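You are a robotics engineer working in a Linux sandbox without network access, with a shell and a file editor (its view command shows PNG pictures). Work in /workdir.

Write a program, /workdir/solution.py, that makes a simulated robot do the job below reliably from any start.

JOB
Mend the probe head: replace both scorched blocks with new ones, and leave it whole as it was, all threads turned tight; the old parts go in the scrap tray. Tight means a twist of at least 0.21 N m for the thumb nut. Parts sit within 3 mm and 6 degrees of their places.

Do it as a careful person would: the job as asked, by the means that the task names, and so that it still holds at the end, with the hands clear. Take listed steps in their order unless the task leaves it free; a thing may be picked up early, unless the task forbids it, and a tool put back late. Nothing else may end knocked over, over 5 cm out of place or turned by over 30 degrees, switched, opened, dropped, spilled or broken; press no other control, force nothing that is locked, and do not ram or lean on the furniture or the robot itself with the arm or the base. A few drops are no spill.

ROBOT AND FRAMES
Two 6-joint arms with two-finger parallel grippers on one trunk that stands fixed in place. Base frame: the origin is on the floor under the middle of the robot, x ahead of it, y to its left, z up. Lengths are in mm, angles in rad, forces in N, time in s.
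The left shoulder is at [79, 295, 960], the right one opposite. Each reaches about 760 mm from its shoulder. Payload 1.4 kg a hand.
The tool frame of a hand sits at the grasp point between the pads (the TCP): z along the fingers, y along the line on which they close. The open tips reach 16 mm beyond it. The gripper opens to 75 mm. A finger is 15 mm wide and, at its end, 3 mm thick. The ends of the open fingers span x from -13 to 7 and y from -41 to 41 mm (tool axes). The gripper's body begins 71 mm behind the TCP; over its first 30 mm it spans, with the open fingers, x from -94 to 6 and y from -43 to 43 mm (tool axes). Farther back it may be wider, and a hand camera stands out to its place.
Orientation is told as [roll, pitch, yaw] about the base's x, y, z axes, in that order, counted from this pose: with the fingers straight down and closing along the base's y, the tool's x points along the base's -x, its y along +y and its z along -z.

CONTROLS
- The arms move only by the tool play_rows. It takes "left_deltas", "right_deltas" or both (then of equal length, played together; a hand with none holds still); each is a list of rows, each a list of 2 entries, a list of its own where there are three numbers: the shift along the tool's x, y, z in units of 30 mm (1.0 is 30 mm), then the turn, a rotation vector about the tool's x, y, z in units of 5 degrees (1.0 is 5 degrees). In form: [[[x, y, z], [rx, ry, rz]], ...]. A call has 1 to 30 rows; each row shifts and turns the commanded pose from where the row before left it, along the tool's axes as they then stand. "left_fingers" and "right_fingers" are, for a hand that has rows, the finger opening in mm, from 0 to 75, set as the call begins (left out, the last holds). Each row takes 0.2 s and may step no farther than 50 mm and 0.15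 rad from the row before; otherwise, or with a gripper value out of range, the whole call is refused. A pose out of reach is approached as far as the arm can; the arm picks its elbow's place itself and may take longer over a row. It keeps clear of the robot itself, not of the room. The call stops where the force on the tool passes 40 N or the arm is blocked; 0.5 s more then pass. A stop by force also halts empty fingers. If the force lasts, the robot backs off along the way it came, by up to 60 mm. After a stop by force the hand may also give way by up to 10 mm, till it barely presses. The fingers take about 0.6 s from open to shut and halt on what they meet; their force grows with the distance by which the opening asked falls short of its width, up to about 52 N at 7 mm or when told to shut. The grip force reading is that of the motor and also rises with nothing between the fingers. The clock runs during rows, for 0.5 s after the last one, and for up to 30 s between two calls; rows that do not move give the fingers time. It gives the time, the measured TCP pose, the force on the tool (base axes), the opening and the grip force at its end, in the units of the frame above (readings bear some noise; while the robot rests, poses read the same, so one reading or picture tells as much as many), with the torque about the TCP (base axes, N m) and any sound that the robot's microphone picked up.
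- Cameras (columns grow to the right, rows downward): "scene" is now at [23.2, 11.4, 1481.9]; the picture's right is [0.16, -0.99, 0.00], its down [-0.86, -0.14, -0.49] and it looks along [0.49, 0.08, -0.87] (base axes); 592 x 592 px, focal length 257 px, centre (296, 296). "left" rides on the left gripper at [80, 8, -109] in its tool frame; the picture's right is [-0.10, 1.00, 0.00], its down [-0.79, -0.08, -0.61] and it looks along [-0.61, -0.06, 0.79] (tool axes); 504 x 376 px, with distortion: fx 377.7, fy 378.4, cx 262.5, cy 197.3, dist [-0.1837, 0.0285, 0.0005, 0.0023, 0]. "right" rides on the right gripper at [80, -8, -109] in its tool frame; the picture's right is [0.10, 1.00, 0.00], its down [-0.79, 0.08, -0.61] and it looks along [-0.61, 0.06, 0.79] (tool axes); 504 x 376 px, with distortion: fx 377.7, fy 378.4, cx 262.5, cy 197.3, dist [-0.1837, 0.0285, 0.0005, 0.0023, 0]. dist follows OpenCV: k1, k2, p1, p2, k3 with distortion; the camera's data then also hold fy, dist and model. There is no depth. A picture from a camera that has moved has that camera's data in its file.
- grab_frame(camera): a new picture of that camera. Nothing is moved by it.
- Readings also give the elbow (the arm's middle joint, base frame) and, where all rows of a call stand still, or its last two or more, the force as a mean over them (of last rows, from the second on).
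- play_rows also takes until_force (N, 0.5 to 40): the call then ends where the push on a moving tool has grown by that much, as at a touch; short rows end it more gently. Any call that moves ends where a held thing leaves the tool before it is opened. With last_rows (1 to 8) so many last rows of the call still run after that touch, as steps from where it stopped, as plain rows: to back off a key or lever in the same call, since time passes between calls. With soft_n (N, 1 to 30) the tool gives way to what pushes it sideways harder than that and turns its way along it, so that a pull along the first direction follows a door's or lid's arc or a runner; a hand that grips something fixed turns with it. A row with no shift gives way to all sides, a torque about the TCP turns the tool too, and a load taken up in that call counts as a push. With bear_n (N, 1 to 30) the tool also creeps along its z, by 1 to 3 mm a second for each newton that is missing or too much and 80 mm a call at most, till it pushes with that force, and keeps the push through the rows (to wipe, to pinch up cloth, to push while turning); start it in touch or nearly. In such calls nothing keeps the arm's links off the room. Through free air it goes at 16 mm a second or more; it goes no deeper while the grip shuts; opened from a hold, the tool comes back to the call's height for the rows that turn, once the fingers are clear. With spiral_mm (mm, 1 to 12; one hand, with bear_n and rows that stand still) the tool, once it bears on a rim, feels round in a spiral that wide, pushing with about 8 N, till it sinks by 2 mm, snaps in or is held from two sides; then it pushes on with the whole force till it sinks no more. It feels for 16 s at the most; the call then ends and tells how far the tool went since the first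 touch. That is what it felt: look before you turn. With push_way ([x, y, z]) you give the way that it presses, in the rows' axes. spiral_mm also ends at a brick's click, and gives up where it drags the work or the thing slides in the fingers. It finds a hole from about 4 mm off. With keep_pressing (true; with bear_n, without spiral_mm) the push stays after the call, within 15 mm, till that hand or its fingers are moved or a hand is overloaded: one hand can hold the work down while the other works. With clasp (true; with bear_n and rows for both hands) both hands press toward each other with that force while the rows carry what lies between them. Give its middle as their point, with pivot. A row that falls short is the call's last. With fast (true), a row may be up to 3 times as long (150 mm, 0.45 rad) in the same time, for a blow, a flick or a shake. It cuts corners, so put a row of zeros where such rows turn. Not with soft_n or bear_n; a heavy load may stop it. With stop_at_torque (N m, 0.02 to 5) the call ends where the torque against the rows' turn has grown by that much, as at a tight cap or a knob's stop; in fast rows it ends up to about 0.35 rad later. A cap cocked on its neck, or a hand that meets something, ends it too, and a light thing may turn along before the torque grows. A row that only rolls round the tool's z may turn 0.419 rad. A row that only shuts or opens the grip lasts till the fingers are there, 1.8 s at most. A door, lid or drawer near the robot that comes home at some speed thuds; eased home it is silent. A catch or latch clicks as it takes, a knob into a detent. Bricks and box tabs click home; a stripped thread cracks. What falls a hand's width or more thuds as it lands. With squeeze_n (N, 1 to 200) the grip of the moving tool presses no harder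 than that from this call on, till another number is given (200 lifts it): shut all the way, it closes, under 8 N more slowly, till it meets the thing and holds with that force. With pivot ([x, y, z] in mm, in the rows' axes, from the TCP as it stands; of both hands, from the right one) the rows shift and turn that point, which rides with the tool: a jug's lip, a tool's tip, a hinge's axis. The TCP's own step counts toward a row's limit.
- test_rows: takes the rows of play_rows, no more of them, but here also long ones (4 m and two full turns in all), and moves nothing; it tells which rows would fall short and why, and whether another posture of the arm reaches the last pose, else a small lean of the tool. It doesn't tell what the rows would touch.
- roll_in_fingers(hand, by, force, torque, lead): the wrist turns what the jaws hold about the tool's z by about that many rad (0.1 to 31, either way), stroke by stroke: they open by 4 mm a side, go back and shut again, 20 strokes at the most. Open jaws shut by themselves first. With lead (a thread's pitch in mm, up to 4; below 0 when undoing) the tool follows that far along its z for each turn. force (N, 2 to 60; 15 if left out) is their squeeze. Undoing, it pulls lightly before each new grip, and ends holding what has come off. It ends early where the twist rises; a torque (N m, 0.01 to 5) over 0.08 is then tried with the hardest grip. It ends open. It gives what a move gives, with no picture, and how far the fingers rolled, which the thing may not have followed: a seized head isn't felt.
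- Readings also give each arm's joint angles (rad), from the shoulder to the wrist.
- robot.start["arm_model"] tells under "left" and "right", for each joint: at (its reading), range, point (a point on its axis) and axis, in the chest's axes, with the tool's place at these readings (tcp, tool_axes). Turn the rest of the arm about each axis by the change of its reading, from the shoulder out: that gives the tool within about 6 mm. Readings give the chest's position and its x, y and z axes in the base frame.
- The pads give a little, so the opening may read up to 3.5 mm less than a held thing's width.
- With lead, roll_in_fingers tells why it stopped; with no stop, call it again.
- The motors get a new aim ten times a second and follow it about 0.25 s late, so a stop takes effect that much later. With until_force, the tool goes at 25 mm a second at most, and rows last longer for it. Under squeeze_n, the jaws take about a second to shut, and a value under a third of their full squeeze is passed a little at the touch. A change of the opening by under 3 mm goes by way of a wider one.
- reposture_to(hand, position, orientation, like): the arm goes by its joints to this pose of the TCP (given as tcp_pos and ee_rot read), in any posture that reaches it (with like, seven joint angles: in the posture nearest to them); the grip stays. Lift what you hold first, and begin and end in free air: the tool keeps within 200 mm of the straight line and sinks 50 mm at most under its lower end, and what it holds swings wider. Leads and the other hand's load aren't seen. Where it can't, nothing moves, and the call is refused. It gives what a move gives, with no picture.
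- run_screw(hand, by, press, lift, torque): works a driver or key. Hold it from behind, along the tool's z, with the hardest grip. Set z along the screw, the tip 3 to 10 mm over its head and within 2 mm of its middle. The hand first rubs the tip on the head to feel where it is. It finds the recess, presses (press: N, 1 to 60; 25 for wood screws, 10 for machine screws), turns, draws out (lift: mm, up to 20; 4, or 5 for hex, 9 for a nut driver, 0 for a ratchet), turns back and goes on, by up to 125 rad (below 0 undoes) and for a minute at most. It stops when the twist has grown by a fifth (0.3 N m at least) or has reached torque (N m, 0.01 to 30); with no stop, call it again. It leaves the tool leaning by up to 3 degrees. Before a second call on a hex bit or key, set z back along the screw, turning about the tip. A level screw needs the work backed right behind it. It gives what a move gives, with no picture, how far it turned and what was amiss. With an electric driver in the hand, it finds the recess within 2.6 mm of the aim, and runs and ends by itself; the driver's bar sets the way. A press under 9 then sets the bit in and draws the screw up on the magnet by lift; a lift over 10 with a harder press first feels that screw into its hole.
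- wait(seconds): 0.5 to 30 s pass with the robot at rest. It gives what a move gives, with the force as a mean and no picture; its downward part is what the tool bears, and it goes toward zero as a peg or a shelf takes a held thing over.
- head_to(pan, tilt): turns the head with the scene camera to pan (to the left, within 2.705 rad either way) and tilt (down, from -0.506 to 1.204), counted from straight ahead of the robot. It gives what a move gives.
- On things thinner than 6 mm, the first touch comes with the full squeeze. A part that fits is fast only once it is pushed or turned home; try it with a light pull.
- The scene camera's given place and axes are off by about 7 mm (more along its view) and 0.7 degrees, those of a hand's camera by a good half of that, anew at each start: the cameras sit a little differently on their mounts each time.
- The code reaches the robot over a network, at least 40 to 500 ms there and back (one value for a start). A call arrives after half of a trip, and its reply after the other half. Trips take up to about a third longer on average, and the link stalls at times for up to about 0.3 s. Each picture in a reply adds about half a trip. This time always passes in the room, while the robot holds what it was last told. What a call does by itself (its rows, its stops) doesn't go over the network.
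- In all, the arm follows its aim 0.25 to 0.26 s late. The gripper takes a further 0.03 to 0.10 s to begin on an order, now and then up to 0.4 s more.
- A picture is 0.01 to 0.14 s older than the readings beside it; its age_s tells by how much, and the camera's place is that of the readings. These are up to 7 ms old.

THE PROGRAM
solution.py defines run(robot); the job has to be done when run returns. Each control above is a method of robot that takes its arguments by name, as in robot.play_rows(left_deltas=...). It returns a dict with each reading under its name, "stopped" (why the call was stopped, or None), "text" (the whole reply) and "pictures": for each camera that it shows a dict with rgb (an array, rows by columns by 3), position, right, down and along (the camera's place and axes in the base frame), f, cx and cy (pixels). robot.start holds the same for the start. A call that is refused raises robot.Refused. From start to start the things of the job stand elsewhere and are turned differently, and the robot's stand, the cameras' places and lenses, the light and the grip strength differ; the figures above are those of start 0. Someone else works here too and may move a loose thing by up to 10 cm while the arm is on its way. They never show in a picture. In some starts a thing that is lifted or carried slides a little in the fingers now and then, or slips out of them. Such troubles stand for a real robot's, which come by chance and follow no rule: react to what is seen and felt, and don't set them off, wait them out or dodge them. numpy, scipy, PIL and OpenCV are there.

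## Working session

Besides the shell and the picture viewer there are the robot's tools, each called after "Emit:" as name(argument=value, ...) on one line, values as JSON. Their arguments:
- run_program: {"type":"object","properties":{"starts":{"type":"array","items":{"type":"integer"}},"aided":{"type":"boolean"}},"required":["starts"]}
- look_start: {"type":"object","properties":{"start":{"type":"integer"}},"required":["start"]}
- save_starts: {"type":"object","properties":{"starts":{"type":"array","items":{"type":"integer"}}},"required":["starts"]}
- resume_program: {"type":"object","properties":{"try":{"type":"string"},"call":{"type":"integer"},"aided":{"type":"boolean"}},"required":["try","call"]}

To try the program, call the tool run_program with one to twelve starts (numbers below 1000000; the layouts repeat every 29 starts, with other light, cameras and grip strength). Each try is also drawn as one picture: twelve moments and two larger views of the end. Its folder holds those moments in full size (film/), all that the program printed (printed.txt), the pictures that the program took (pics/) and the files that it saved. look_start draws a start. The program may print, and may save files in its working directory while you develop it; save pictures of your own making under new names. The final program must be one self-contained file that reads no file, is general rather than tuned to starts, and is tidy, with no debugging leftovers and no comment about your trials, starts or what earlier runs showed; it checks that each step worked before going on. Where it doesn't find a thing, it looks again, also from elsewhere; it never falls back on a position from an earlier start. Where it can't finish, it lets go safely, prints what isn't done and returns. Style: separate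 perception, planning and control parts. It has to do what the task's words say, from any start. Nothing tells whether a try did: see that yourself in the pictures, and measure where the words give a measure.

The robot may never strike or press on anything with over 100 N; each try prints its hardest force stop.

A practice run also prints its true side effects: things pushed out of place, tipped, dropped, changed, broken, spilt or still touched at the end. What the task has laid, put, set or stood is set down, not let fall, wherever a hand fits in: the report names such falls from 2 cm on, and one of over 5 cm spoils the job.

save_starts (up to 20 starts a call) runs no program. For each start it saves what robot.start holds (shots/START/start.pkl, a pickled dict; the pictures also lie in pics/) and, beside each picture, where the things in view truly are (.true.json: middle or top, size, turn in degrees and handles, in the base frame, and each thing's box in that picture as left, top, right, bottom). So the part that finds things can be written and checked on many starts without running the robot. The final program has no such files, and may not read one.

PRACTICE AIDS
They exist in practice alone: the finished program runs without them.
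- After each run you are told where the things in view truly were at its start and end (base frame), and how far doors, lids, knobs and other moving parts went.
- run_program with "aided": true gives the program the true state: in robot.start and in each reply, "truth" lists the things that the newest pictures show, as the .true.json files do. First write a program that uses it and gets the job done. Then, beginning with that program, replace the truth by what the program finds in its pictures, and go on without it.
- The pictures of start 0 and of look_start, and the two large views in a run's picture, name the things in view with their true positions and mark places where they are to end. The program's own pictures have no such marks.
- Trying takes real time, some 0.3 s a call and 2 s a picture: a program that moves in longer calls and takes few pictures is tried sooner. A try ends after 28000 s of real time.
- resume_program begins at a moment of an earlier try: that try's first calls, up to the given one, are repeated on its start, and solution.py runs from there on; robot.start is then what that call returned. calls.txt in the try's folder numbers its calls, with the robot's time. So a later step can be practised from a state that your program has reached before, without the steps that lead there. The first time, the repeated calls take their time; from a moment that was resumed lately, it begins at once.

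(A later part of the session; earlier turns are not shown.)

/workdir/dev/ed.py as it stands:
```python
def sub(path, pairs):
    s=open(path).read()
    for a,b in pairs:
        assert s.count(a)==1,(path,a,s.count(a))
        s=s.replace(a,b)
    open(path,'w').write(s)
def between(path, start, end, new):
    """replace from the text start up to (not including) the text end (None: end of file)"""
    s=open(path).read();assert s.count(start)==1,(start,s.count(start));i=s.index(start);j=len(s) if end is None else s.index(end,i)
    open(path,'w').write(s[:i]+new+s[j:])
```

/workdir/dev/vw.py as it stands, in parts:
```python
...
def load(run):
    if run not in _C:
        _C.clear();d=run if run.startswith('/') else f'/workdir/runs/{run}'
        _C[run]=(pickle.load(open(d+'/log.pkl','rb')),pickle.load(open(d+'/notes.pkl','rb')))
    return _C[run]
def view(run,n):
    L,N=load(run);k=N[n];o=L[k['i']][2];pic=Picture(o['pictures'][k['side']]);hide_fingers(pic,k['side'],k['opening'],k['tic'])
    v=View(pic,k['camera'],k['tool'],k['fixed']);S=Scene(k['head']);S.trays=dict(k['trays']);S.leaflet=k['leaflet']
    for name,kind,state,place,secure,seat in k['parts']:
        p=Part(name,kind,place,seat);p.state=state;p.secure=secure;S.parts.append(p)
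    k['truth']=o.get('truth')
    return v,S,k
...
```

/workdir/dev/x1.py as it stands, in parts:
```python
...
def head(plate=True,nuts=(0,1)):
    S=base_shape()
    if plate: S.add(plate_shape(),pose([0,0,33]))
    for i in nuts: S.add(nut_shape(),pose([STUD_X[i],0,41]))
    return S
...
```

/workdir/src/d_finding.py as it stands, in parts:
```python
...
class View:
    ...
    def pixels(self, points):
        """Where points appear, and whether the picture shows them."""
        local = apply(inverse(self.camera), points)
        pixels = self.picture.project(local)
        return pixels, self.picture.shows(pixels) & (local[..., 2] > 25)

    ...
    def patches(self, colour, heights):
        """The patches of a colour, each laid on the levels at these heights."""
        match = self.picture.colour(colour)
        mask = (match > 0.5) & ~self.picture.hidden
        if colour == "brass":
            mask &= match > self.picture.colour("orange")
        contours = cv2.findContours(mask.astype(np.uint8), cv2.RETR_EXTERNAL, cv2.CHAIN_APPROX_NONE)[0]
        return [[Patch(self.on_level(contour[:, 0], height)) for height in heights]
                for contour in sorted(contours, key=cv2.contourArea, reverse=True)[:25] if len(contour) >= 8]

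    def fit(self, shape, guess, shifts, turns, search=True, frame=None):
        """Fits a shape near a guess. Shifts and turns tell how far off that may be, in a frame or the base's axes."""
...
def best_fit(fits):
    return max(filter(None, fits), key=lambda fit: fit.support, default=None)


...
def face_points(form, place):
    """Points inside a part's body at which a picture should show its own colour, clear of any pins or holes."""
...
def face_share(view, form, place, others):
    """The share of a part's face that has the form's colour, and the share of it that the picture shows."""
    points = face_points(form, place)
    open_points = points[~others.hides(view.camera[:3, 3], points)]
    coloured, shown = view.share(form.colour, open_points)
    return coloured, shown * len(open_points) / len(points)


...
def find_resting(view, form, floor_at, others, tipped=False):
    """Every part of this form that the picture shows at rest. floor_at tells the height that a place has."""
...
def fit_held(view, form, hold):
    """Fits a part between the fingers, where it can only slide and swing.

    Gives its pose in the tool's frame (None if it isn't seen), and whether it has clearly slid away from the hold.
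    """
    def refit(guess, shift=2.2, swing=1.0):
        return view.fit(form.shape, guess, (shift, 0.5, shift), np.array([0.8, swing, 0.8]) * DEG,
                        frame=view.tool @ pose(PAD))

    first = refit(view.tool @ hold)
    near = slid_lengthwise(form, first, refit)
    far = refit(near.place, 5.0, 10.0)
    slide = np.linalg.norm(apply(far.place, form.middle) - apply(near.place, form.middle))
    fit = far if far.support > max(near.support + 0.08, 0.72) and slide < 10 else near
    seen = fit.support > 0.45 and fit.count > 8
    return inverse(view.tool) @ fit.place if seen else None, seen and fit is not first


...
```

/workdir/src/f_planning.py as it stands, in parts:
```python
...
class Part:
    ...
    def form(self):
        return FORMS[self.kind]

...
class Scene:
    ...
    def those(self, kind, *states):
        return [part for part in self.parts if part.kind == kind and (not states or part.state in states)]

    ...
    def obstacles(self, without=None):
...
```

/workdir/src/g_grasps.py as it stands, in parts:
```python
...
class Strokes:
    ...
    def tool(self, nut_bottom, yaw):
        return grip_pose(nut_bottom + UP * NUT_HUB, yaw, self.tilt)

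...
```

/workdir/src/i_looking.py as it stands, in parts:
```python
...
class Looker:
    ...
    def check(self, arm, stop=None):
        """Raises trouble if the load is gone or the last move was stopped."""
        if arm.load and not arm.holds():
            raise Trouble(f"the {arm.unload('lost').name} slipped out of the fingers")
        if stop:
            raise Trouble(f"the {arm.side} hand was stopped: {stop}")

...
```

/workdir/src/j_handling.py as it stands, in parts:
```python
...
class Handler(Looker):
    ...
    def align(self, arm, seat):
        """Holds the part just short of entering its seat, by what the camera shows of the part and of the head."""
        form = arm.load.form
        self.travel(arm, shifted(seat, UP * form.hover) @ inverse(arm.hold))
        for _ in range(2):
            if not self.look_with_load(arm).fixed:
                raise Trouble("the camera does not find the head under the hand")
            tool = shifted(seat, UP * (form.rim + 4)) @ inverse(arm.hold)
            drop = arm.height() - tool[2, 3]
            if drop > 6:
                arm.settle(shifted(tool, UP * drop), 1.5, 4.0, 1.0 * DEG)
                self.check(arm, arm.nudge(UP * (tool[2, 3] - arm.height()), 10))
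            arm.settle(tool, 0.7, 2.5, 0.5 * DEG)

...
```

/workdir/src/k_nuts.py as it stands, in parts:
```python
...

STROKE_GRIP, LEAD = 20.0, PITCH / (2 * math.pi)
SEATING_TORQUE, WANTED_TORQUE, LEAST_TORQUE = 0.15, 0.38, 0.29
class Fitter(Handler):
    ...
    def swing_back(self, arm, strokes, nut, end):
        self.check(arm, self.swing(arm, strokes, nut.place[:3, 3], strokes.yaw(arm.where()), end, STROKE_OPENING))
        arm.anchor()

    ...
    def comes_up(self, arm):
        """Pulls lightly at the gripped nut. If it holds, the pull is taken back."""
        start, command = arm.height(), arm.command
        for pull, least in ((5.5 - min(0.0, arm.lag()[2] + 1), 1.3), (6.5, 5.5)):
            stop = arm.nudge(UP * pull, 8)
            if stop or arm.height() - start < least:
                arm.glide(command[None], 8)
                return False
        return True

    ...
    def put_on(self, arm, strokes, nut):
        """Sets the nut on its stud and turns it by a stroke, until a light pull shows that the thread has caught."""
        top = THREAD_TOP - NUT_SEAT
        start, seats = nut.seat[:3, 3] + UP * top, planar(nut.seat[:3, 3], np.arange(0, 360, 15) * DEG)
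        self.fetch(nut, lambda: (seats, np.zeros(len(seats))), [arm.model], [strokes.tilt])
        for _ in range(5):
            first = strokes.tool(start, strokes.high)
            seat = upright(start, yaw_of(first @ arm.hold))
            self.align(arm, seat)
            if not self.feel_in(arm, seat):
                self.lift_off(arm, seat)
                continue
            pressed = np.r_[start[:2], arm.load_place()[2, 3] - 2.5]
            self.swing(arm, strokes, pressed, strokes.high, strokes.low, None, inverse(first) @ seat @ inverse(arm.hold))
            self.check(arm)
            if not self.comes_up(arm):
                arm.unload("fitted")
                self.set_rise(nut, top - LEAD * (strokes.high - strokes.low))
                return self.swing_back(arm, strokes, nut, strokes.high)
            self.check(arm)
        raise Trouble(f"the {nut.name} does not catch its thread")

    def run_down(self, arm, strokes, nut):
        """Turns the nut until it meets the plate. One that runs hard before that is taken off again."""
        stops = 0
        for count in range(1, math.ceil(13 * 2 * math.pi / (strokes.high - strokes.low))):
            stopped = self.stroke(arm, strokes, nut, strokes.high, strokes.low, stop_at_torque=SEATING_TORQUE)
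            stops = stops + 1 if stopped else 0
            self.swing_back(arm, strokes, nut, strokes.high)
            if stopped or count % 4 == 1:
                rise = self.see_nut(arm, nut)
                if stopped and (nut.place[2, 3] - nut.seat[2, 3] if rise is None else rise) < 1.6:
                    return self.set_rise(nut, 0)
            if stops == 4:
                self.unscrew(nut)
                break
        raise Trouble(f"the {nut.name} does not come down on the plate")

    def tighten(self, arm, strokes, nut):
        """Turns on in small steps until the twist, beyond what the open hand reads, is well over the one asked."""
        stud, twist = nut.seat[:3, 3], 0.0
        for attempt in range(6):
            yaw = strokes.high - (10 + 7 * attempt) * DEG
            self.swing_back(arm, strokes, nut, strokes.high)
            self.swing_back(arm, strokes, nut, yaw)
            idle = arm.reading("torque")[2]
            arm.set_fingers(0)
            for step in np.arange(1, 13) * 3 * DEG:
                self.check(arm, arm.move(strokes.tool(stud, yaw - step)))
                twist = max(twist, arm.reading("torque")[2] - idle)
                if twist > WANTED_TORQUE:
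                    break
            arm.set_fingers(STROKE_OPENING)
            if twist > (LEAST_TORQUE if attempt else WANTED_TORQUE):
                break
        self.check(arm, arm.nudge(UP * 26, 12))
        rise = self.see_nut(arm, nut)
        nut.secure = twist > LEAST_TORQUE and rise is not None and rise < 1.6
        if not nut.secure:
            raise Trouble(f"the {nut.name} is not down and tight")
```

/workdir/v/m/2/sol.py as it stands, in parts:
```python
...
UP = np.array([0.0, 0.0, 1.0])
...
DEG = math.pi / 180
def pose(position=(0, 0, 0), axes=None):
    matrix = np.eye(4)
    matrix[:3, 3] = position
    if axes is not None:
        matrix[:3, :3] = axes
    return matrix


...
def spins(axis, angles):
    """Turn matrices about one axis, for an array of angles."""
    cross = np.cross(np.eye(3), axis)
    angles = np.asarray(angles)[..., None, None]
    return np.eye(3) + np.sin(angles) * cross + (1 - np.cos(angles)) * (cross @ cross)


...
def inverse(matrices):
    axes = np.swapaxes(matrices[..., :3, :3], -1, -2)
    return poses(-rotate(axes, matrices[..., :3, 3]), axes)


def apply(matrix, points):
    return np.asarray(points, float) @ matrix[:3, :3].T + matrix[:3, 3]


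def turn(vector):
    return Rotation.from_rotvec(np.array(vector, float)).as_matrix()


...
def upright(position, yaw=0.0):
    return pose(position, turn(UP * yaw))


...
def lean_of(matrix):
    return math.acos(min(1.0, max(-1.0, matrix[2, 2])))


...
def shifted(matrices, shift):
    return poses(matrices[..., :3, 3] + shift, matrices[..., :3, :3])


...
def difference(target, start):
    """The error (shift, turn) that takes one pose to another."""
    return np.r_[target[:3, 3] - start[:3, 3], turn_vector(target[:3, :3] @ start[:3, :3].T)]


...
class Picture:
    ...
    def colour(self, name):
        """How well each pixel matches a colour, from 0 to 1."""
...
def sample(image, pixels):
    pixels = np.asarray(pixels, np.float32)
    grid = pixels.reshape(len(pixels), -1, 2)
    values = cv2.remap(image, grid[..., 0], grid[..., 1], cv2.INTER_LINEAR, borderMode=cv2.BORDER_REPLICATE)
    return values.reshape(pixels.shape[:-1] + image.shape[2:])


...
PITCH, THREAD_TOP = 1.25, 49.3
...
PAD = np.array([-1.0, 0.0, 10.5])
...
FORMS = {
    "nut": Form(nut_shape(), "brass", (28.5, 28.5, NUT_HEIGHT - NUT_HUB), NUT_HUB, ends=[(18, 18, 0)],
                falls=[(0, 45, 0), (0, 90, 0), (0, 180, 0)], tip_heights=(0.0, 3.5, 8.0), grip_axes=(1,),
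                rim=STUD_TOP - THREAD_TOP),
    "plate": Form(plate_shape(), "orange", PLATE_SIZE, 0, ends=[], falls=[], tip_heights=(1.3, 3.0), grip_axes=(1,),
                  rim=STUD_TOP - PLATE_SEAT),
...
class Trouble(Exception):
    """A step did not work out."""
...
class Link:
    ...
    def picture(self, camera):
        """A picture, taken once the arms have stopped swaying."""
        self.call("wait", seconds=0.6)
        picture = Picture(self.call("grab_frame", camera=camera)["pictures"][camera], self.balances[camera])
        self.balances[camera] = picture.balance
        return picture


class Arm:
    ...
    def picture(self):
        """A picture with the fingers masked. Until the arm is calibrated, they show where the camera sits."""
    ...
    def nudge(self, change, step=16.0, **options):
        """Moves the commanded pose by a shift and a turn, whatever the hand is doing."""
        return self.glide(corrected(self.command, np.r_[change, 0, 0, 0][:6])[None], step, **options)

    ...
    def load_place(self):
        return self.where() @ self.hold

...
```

View /workdir/v/a.png

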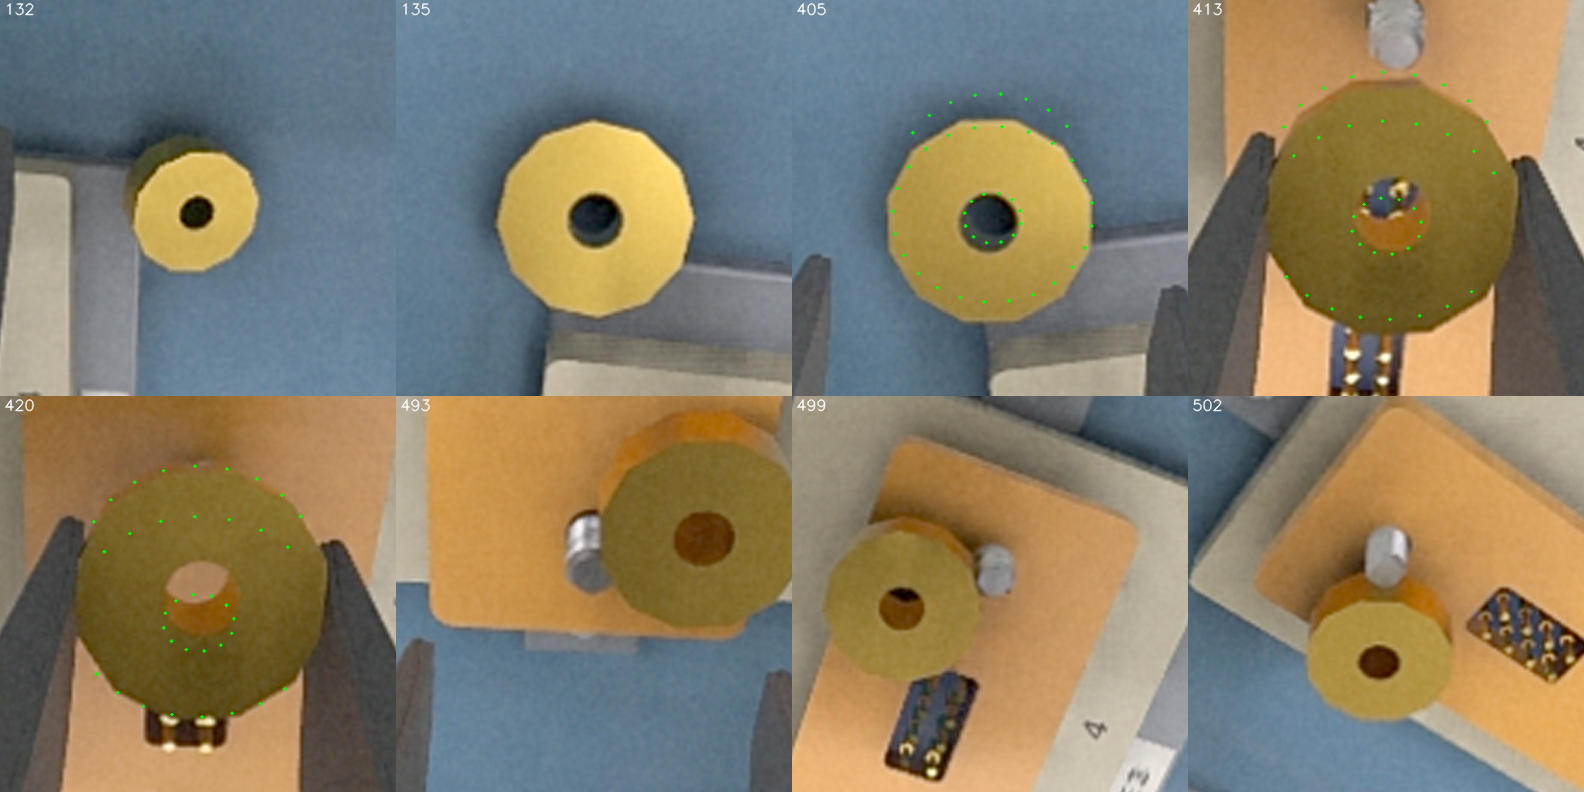

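```bash
cd /workdir/dev; ./tc 023_start118 145 153; ./tc 023_start118 479 487; cat > a_tmp.py <<'E'
from vw import *
run='023_start118';L,N=load(run);F=FORMS['nut']
for n in (413,420,440):
    v,S,k=view(run,n);s=''
    for a in (-40,-30,-20,-10,0,10,20,30,40):
        g=v.tool@pose(PAD)@pose([0,0,0],turn(np.array([0,a*DEG,0])))@pose(-PAD)@k['grasp']
        f=v.fit(F.shape,g,(3,.5,3),np.array([.8,6,.8])*DEG,frame=v.tool@pose(PAD));d=difference(inverse(v.tool)@f.place,k['grasp'])
        s+=f' {a}:{f.support:.2f}/{d[4]/DEG:.0f}'
    print(n,s)
for n in (499,502,505):
    v,S,k=view(run,n);p=S.those('nut')[1]
    for ps in v.patches('brass',[41+F.middle[2]+3])[:4]: print(n,(inverse(S.head)@ps[0].place)[:2,3],round(ps[0].length),round(ps[0].width))
    g=upright([515,-134,761],0);g=S.head@pose([84,15,41])
    f=v.fit(F.shape,g,(4,4,1.2),(.3*DEG,.3*DEG,0));print('   ',(inverse(S.head)@f.place)[:3,3],f.support,f.count,face_share(v,F,f.place,S.obstacles()))
    px=v.pixels(face_points(F,f.place))[0];print('   ',[np.median(sample(v.picture.colour(c),px)) for c in ('brass','orange')],np.median(sample(v.picture.chroma,px),axis=0))
for n in (132,135,138,405):
    v,S,k=view(run,n);g=S.head@pose([112,-75,0])
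    for sh in (2,):
        fs=[v.fit(F.shape,g@pose(F.middle)@pose([0,0,3],turn(np.array([np.cos(b),np.sin(b),0])*a*DEG))@pose(-F.middle),(4,4,3),np.array([10,10,0])*DEG) for a,b in [(0,0)]+[(22,b) for b in np.arange(6)*np.pi/3]]
        f=best_fit(fs);print(n,'upright %.2f'%v.fit(F.shape,g,(4,4,1.2),(.3*DEG,.3*DEG,0)).support,'free %.2f'%f.support,round(lean_of(f.place)/DEG),(inverse(S.head)@f.place)[:3,2:].T)
E
python a_tmp.py
```

```text
[142] r move<take f=64 tcp [3.3 0.6 63.1] lag [-0.6 0.5 -1.8] F [2 1 0] w 64.1 
[143] r take<pick tcp [3.7 0 51.3] lag [0.1 0.9 -1.1] F [-2 -1 0] w 64.1 
[144] r settle<take tcp [3.6 0.2 51.2] lag [-0.1 0.8 -0.2] F [0 0 0] w 64.1 
[145] r settle<take tcp [3.4 0.4 51.6] lag [-0.4 0.6 0.4] F [-2 -1 0] w 64.1 
[146] r set_fingers<take f=0 tcp [3 0 51.4] lag [0 0.2 0.5] F [0 0 1] w 51.3 
[147] r take<pick tcp [2.6 -0.6 72.7] lag [0.7 -0.2 3.3] F [1 1 -2] w 51.3 load [-0.4 -0.7 54.3] 
[148] r travel<put_down tcp [-27.2 -121 36.5] lag [1 -0.2 -0.1] F [0 1 0] w 51.3 load [-30.2 -121.1 18.1] 
[150] LOOK r look_with_load<put_down<set_aside<move_aside fixed=True [-2.3 -3.6 3.8] [-0.35 0.16 -0.08] tilt 9
 hold ([-1.3, 0.2, -0.2], [-0.1, 0 , 0.3]) 
 hold ([-2.2, 0.2, -3.8], [0., -24., 0]) SLID
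[466] r settle<align tcp [86 3.5 97.1] lag [-1.5 -2.8 -1.2] F [-5 -3 0] w 28.7 load [88.9 3.4 74.7] 
[467] r settle<align tcp [82.1 9.9 94.8] lag [-9.6 -7.3 1.7] F [-2 0 -2] w 28.4 load [86.7 10.4 72.6] 
[468] r align<put_on tcp [88.7 0.1 81] lag [0.7 -0.6 0] F [0 0 0] w 28.4 load [93.9 -0.4 58.9] 
[469] r settle<align tcp [81.4 10.2 78.7] lag [-9.5 -7.2 2.1] F [-3 -3 -1] w 28.4 load [86.7 10.9 56.6] 
[471] LOOK r look_with_load<align<put_on<screw_on fixed=True [-1.8 -2 -1.3] [0.16 -0.24 -0.05] tilt 22
 hold ([-0.3, 0 , -1.5], [-0., -0., 0]) 
[472] r settle<align tcp [82.7 10.5 75.6] lag [-7.8 -9.5 3.5] F [-5 -4 0] w 28.4 load [87 11.4 54.8] 
[473] r sink<feel_in tcp [84.3 9.3 74] lag [-6.4 -7.8 3.2] F [7 4 0] w 28.4 load [88.9 10.1 53.3] 
413  -40:0.67/-35 -30:0.66/-28 -20:0.68/-25 -10:0.66/-22 0:0.70/-20 10:0.55/-1 20:0.47/12 30:0.42/27 40:0.40/33
420  -40:0.78/-35 -30:0.76/-29 -20:0.77/-24 -10:0.73/-23 0:0.69/-15 10:0.53/1 20:0.43/17 30:0.48/29 40:0.46/29
440  -40:0.77/-34 -30:0.77/-29 -20:0.75/-24 -10:0.74/-23 0:0.55/-12 10:0.54/-6 20:0.49/21 30:0.46/29 40:0.45/30
499 [17.2   3.51] 199 52
499 [124.28 163.7 ] 5 1
    [85.2  14.73 41.49] 0.8180050778345296 35.17421834688477 (np.float64(1.0), np.float64(1.0))
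    [np.float32(0.99766034), np.float32(0.5286795)] [ 0.22 -1.12]
502 [57.42 -1.38] 119 64
502 [-39.5  -29.43] 108 14
502 [ 23.61 165.04] 21 11
502 [23.87 -3.9 ] 18 10
    [85.18 14.75 41.14] 0.7372552639972405 33.913742143873066 (np.float64(1.0), np.float64(1.0))
    [np.float32(0.99910116), np.float32(0.57512224)] [ 0.23 -1.13]
505 [37.87 14.96] 123 30
505 [-12.11 293.77] 73 32
505 [232.12 169.86] 47 33
505 [ 71.91 218.92] 25 20
    [85.14 14.66 41.43] 0.7881728234731487 31.526912938925946 (np.float64(1.0), np.float64(1.0))
    [np.float32(0.9993572), np.float32(0.6235248)] [ 0.25 -1.11]
132 upright 0.55 free 0.77 21 [[  0.03  -0.36   0.93]
 [113.32 -73.37   3.85]]
135 upright 0.49 free 0.88 25 [[  0.02  -0.42   0.91]
 [112.99 -73.96   5.66]]
138 upright 0.69 free 0.76 22 [[  0.01  -0.37   0.93]
 [113.11 -72.96   3.97]]
405 upright 0.50 free 0.88 24 [[  0.01  -0.4    0.91]
 [113.49 -73.69   4.87]]
```

```bash
cd /workdir/dev; n=$(grep -n "TROUBLE" ../runs/023_start148/trace.txt | head -1 | cut -d: -f1); ./tv 023_start148 $((n-22)) $((n+12)) | cut -c1-150; n=$(grep -n "stopped in" ../runs/023_start139/trace.txt | grep -v torq | cut -c1-260);  grep -n -i "force\|stopped" ../runs/023_start139/trace.txt | cut -c1-230 | head
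```

```text
[369] l swing<stroke f=20 tcp [-93.5 0.9 65.7] lag [-0.3 0.4 0.4] [0.2 -0.2 -0.3] F [3 -3 0] Tz 0.02 w 27.0 
[370] l swing<swing_back f=41 tcp [-94 -0.9 66.4] lag [-0.1 -0.1 -0.3] [0 0 -0.1] F [2 -2 -1] Tz -0.01 w 41.1 
[372] LOOK l see_nut<run_down<screw_on fixed=True [-0.6 -0.2 -0.3] [-0.02 -0.03 -0.11] tilt 0
 rise 2.8 reckoned 2.1
[373] l swing<stroke f=20 tcp [-93.3 0.8 65.3] lag [-0.4 0.7 0.1] [0 0 -0.2] F [3 -1 0] Tz 0.04 w 27.0 
[374] l swing<swing_back f=41 tcp [-94 -0.6 65.6] lag [-0.3 -0.3 -0.2] [-0.2 -0.1 0.1] F [2 -2 -1] Tz -0.01 w 41.1 
[375] l swing<stroke f=20 tcp [-93.7 0.4 63.9] lag [0.2 0.7 0.9] [0.2 -0.2 -1] F [2 0 0] Tz 0.1 w 27.0 
[376] l swing<swing_back f=41 tcp [-94.1 -1.1 64.6] lag [0.2 0 0.2] [-0.1 0 0.2] F [1 -2 -1] Tz -0.04 w 41.1 
[377] l swing<stroke f=20 tcp [-94.1 -1.7 64.8] lag [0 0 0] [0 0 0] F [2 -1 2] Tz -0.15 w 27.0 stopped in row 3 (left hand): the torque
[378] l swing<swing_back f=41 tcp [-94.8 -2 63.5] lag [1.2 0.1 1.3] [-0.2 -0.4 -0.7] F [3 -2 -2] Tz 0.05 w 41.1 
[380] LOOK l see_nut<run_down<screw_on fixed=True [0.2 0.5 0.4] [0.01 -0.05 0.36] tilt 0
 rise 1.5 reckoned 0.8
[381] l swing<swing_back f=41 tcp [-95.1 -1.4 63.9] lag [1 -0.5 0.1] [-0.2 -0.4 -1.1] F [2 0 -1] Tz -0.05 w 41.1 
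[382] l swing<swing_back f=41 tcp [-93.8 -0.2 64.6] lag [-0.9 -0.4 -0.6] [0.2 0.1 -1.2] F [-2 1 0] Tz 0.02 w 41.1 
[383] l set_fingers<tighten f=0 tcp [-94 -0.5 64.8] lag [-0.3 -0.2 -0.6] [0 0 -1.4] F [-2 0 0] Tz 0.15 w 27.4 
[384] l move<tighten tcp [-93.8 -0.8 65] lag [-0.5 0.1 -1] [-0.1 -0.1 -2.9] F [1 0 3] Tz 0.24 w 27.4 
[385] l move<tighten tcp [-93.8 -1 65] lag [-0.5 0.2 -1] [0 -0.2 -3.3] F [-1 2 1] Tz 0.35 w 27.4 
[386] l move<tighten tcp [-93.8 -0.9 64.9] lag [-0.6 0.3 -0.9] [-0.1 -0.4 -3.6] F [-3 3 1] Tz 0.46 w 27.4 
[387] l set_fingers<tighten f=41 tcp [-93.8 -0.8 65.2] lag [-0.7 0.1 -1.2] [-0.2 -0.5 -4.3] F [-1 1 0] Tz 0.01 w 41.3 
[388] l tighten<screw_on tcp [-92.9 -0.7 88.2] lag [-1.3 0.7 1.7] [-0.1 -0.1 -1.5] F [0 0 -2] Tz 0.04 w 41.3 
[390] LOOK l see_nut<tighten<screw_on fixed=True [1.3 1 0.3] [0.13 -0.04 0.3] tilt 0
 rise 1.7 reckoned 0.0
TROUBLE the left thumb nut is not down and tight
[391] l come_clear tcp [-93 1.1 112.2] lag [-0.7 0.1 1.3] [-0.2 -0.1 -1.1] F [0 1 -2] Tz 0.0 w 41.3 
STEP screw the left thumb nut on tight from call 391 t 645.8
[392] l travel<straddle f=41 tcp [-94.6 1.7 91] lag [0 -0.8 -1.3] [-0.2 0 -1.4] F [-2 1 -1] Tz 0.01 w 41.3 
[394] LOOK l see_nut<straddle<screw_on fixed=True [1.5 0.3 -0.1] [-0.12 0.49 -0.07] tilt 0
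 rise 0.0 reckoned 1.7
[395] l travel<straddle f=41 tcp [-93.8 -1.7 89.3] lag [0.3 0.6 -1.3] [0.2 0.4 -0.1] F [-1 0 1] Tz -0.03 w 41.3 
[397] LOOK l see_nut<straddle<screw_on fixed=True [0 -0.4 0.9] [-0.11 0.13 -0.13] tilt 0
 rise 1.6 reckoned 0.0
[398] l move<straddle tcp [-94.7 -1.2 80.3] lag [0.6 -0.4 -0.7] [0.3 0.2 -0.3] F [1 -1 0] Tz 0.01 w 41.3 
[399] l straddle<screw_on tcp [-94 -1.3 66.4] lag [0.2 0.2 -1.5] [0.3 0.3 -0.3] F [-1 0 1] Tz 0.0 w 41.3 
[400] l swing<stroke f=20 tcp [-94.7 -3.8 66.1] lag [0 0 0] [0 0 0] F [4 -3 1] Tz -0.36 w 27.0 stopped in row 4 (left hand): the torque
[401] l swing<swing_back f=41 tcp [-94.9 -1.2 64.7] lag [0.7 -0.6 0.9] [0 -0.3 -1.4] F [1 0 0] Tz 0.0 w 41.1 
316:[308] t=584 r nudge<comes_up<put_on<screw_on n=2  tcp [-93.6   0.1  70.2] lag [0. 0. 0.] [0. 0. 0.] F [ 2.  2. -8.] Tz 0.05 w 28.4 load [-93.4   0.4  48.6] stopped in row 2 (right hand): the force
347:[339] t=671 r swing<stroke<run_down<screw_on n=12 f=20 tcp [-91.3  -0.1  65. ] lag [0. 0. 0.] [0. 0. 0.] F [ 1. -0.  2.] Tz -0.01 w 27.7  stopped in row 4 (right hand): the torqu
417:[408] t=808 r swing<stroke<run_down<screw_on n=12 f=20 tcp [94.6 -1.7 65.4] lag [0. 0. 0.] [0. 0. 0.] F [2. 2. 2.] Tz -0.19 w 28.7  stopped in row 4 (right hand): the torqu
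```

```bash
cd /workdir/dev; cat > p1.py <<'E'
from ed import *
sub('../src/d_finding.py',[
('''        match = self.picture.colour(colour)
        mask = (match > 0.5) & ~self.picture.hidden
        if colour == "brass":
            mask &= match > self.picture.colour("orange")
        contours = cv2.findContours(mask.astype(np.uint8), cv2.RETR_EXTERNAL, cv2.CHAIN_APPROX_NONE)[0]
''','''        match = self.picture.colour(colour)
        masks = [(match > 0.5) & ~self.picture.hidden]
        if colour == "brass":
            masks = [masks[0] & (match > self.picture.colour("orange") + lead) for lead in (0, 0.25)]
        contours = [contour for mask in masks
                    for contour in cv2.findContours(np.uint8(mask), cv2.RETR_EXTERNAL, cv2.CHAIN_APPROX_NONE)[0]]
'''),
('''    far = refit(near.place, 5.0, 10.0)
    slide = np.linalg.norm(apply(far.place, form.middle) - apply(near.place, form.middle))
    fit = far if far.support > max(near.support + 0.08, 0.72) and slide < 10 else near
''','''    swings = np.array([0, -20, 20] if form.round else [0]) * DEG
    far = best_fit(refit(pads @ pose([0, 0, 0], spins([0, 1, 0], swing)) @ inverse(pads) @ near.place, 5.0, 10.0)
                   for swing in swings)
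    slide = np.linalg.norm(apply(far.place, form.middle) - apply(near.place, form.middle))
    fit = far if far.support > max(near.support + 0.08, 0.72) and slide < 10 else near
'''),
('''    def refit(guess, shift=2.2, swing=1.0):
        return view.fit(form.shape, guess, (shift, 0.5, shift), np.array([0.8, swing, 0.8]) * DEG,
                        frame=view.tool @ pose(PAD))
''','''    pads = view.tool @ pose(PAD)

    def refit(guess, shift=2.2, swing=1.0):
        return view.fit(form.shape, guess, (shift, 0.5, shift), np.array([0.8, swing, 0.8]) * DEG, frame=pads)
'''),
])
sub('../src/j_handling.py',[
('''            tool = shifted(seat, UP * (form.rim + 4)) @ inverse(arm.hold)
''','''            if lean_of(arm.load_place()) > 9 * DEG:
                raise Trouble(f"the {arm.load.name} sits askew in the fingers")
            tool = shifted(seat, UP * (form.rim + 4)) @ inverse(arm.hold)
''')])
sub('../src/k_nuts.py',[
('STROKE_GRIP, LEAD = 20.0, PITCH / (2 * math.pi)','STROKE_GRIP, LEAD, NUT_PLAY = 20.0, PITCH / (2 * math.pi), 2.6'),
('''            stop = arm.nudge(UP * pull, 8)
''','''            stop = arm.nudge(UP * pull, 8, until_force=20)
            self.check(arm, None if "force" in (stop or "") else stop)
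'''),
('''            self.swing(arm, strokes, pressed, strokes.high, strokes.low, None, inverse(first) @ seat @ inverse(arm.hold))
            self.check(arm)
''','''            offset = inverse(first) @ seat @ inverse(arm.hold)
            self.check(arm, self.swing(arm, strokes, pressed, strokes.high, strokes.low, None, offset))
'''),
('''                return self.swing_back(arm, strokes, nut, strokes.high)
            self.check(arm)
''','''                return self.swing_back(arm, strokes, nut, strokes.high)
'''),
('if rise is None else rise) < 1.6:','if rise is None else rise) < NUT_PLAY:'),
('rise is not None and rise < 1.6\n','rise is not None and rise < NUT_PLAY\n'),
])
E
python p1.py; grep -h "stopped in row" ../runs/02[23]_start*/trace.txt | sed 's/.*stopped in row [0-9]* ([a-z]* hand)//' | sort | uniq -c
cat > a_tmp.py <<'E'
from vw import *
from collections import Counter
C=Counter()
for run in sorted(glob.glob('/workdir/runs/02[23]_start*'))+sorted(glob.glob('/workdir/runs/019_start*')):
    L,N=load(run)
    for n,k,o in L:
        if o.get('stopped'): C[__import__('re').sub(r'[0-9.]+','#',o['stopped'])[:150].replace('left','X').replace('right','X')]+=1
    for n,k in N.items():
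        if k['load']!='nut' or 'grasp' not in k: continue
        v,S,k=view(run,n);h,slid=fit_held(v,FORMS['nut'],k['grasp']);C['all']+=1
        if slid or h is None: print(run[-12:],n,h is not None and (difference(h,k['grasp'])[:3].round(1),(difference(h,k['grasp'])[3:]/DEG).round()))
print(C)
for n in (499,502,505):
    v,S,k=view('023_start118',n);print([((inverse(S.head)@f.place)[:3,3].round(),round(lean_of(f.place)/DEG),round(f.support,2)) for f in find_resting(v,FORMS['nut'],S.floor_at,S.obstacles(),True)])
E
python a_tmp.py
```

```text
      3 : the force
      4 : the held
      3 : the torq
     19 : the torqu
     23 : the torque
022_start142 134 False
023_start118 420 (array([-2.2,  0.3, -5.6]), array([ -0., -24.,  -0.]))
023_start118 440 (array([-1.5,  0.1, -6.2]), array([ -0., -24.,  -0.]))
023_start118 446 (array([-1.8,  0.2, -5.8]), array([ -0., -23.,  -0.]))
023_start118 465 (array([-1.5,  0.1, -6.3]), array([ -0., -24.,  -0.]))
Counter({'all': 213, 'stopped in row # (X hand): the torque grew by the amount asked; the commanded pose is now the measured one': 64, 'stopped in row # (X hand): the force on the tool passed its limit at # N (the readings are from after the stop); the commanded pose is now the meas': 16, 'stopped in row # (X hand): the held thing X the tool; the commanded pose is now the measured one': 7, "stopped in row # (X hand): the force on the tool changed by as much as was asked; the commanded pose now lies on the row's line, as far along as t": 2, 'stopped in row # (X hand): the force on the tool passed its limit at # N (the readings are from after the stop); the commanded pose is now the mea': 1, "stopped in row # (X hand): the arm was blocked (arm near the robot's body); the commanded pose is now the measured one": 1})
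[(array([85., 15., 41.]), 0, 0.81)]
[(array([85., 15., 41.]), 0, 0.74)]
[(array([85., 15., 41.]), 0, 0.82)]
```

```bash
cd /workdir && ls && ls dev src v | head -100 && wc -l src/*.py
```

```text
dev
old
pics
runs
shots
solution.py
src
start0
v
dev:
__pycache__
a2_tmp.py
a_body.py
a_tmp.py
b_tmp.py
ba.py
build.py
dl.py
ed.py
events.py
evs.sh
lagj.py
lagk.py
lagm.py
layouts.py
lg.py
mock.py
mont.py
p1.py
plan1.py
plot.py
rec.py
stats.py
t1.py
t10.py
t11.py
t12.py
t13.py
t14.py
t15.py
t2.py
t3.py
t4.py
t5.py
t6.py
t7.py
t8.py
t9.py
tail.py
tc
truths.py
tv
txt.py
vw.py
whole.py
wrap.py
x1.py
x_body.py
xlib.py

src:
a_geometry.py
b_vision.py
c_models.py
d_finding.py
e_kinematics.py
f_planning.py
g_grasps.py
h_arm.py
i_looking.py
j_handling.py
k_nuts.py
l_job.py

v:
a.png
b.png
b2.png
b23.png
err.pkl
ev
held.pkl
lagk.png
m
m1.txt
m2.txt
mock_all.txt
p23.pkl
sol_a.py
   120 src/a_geometry.py
   303 src/b_vision.py
   171 src/c_models.py
   320 src/d_finding.py
   144 src/e_kinematics.py
   303 src/f_planning.py
   198 src/g_grasps.py
   195 src/h_arm.py
   230 src/i_looking.py
   268 src/j_handling.py
   165 src/k_nuts.py
   166 src/l_job.py
  2583 total
```

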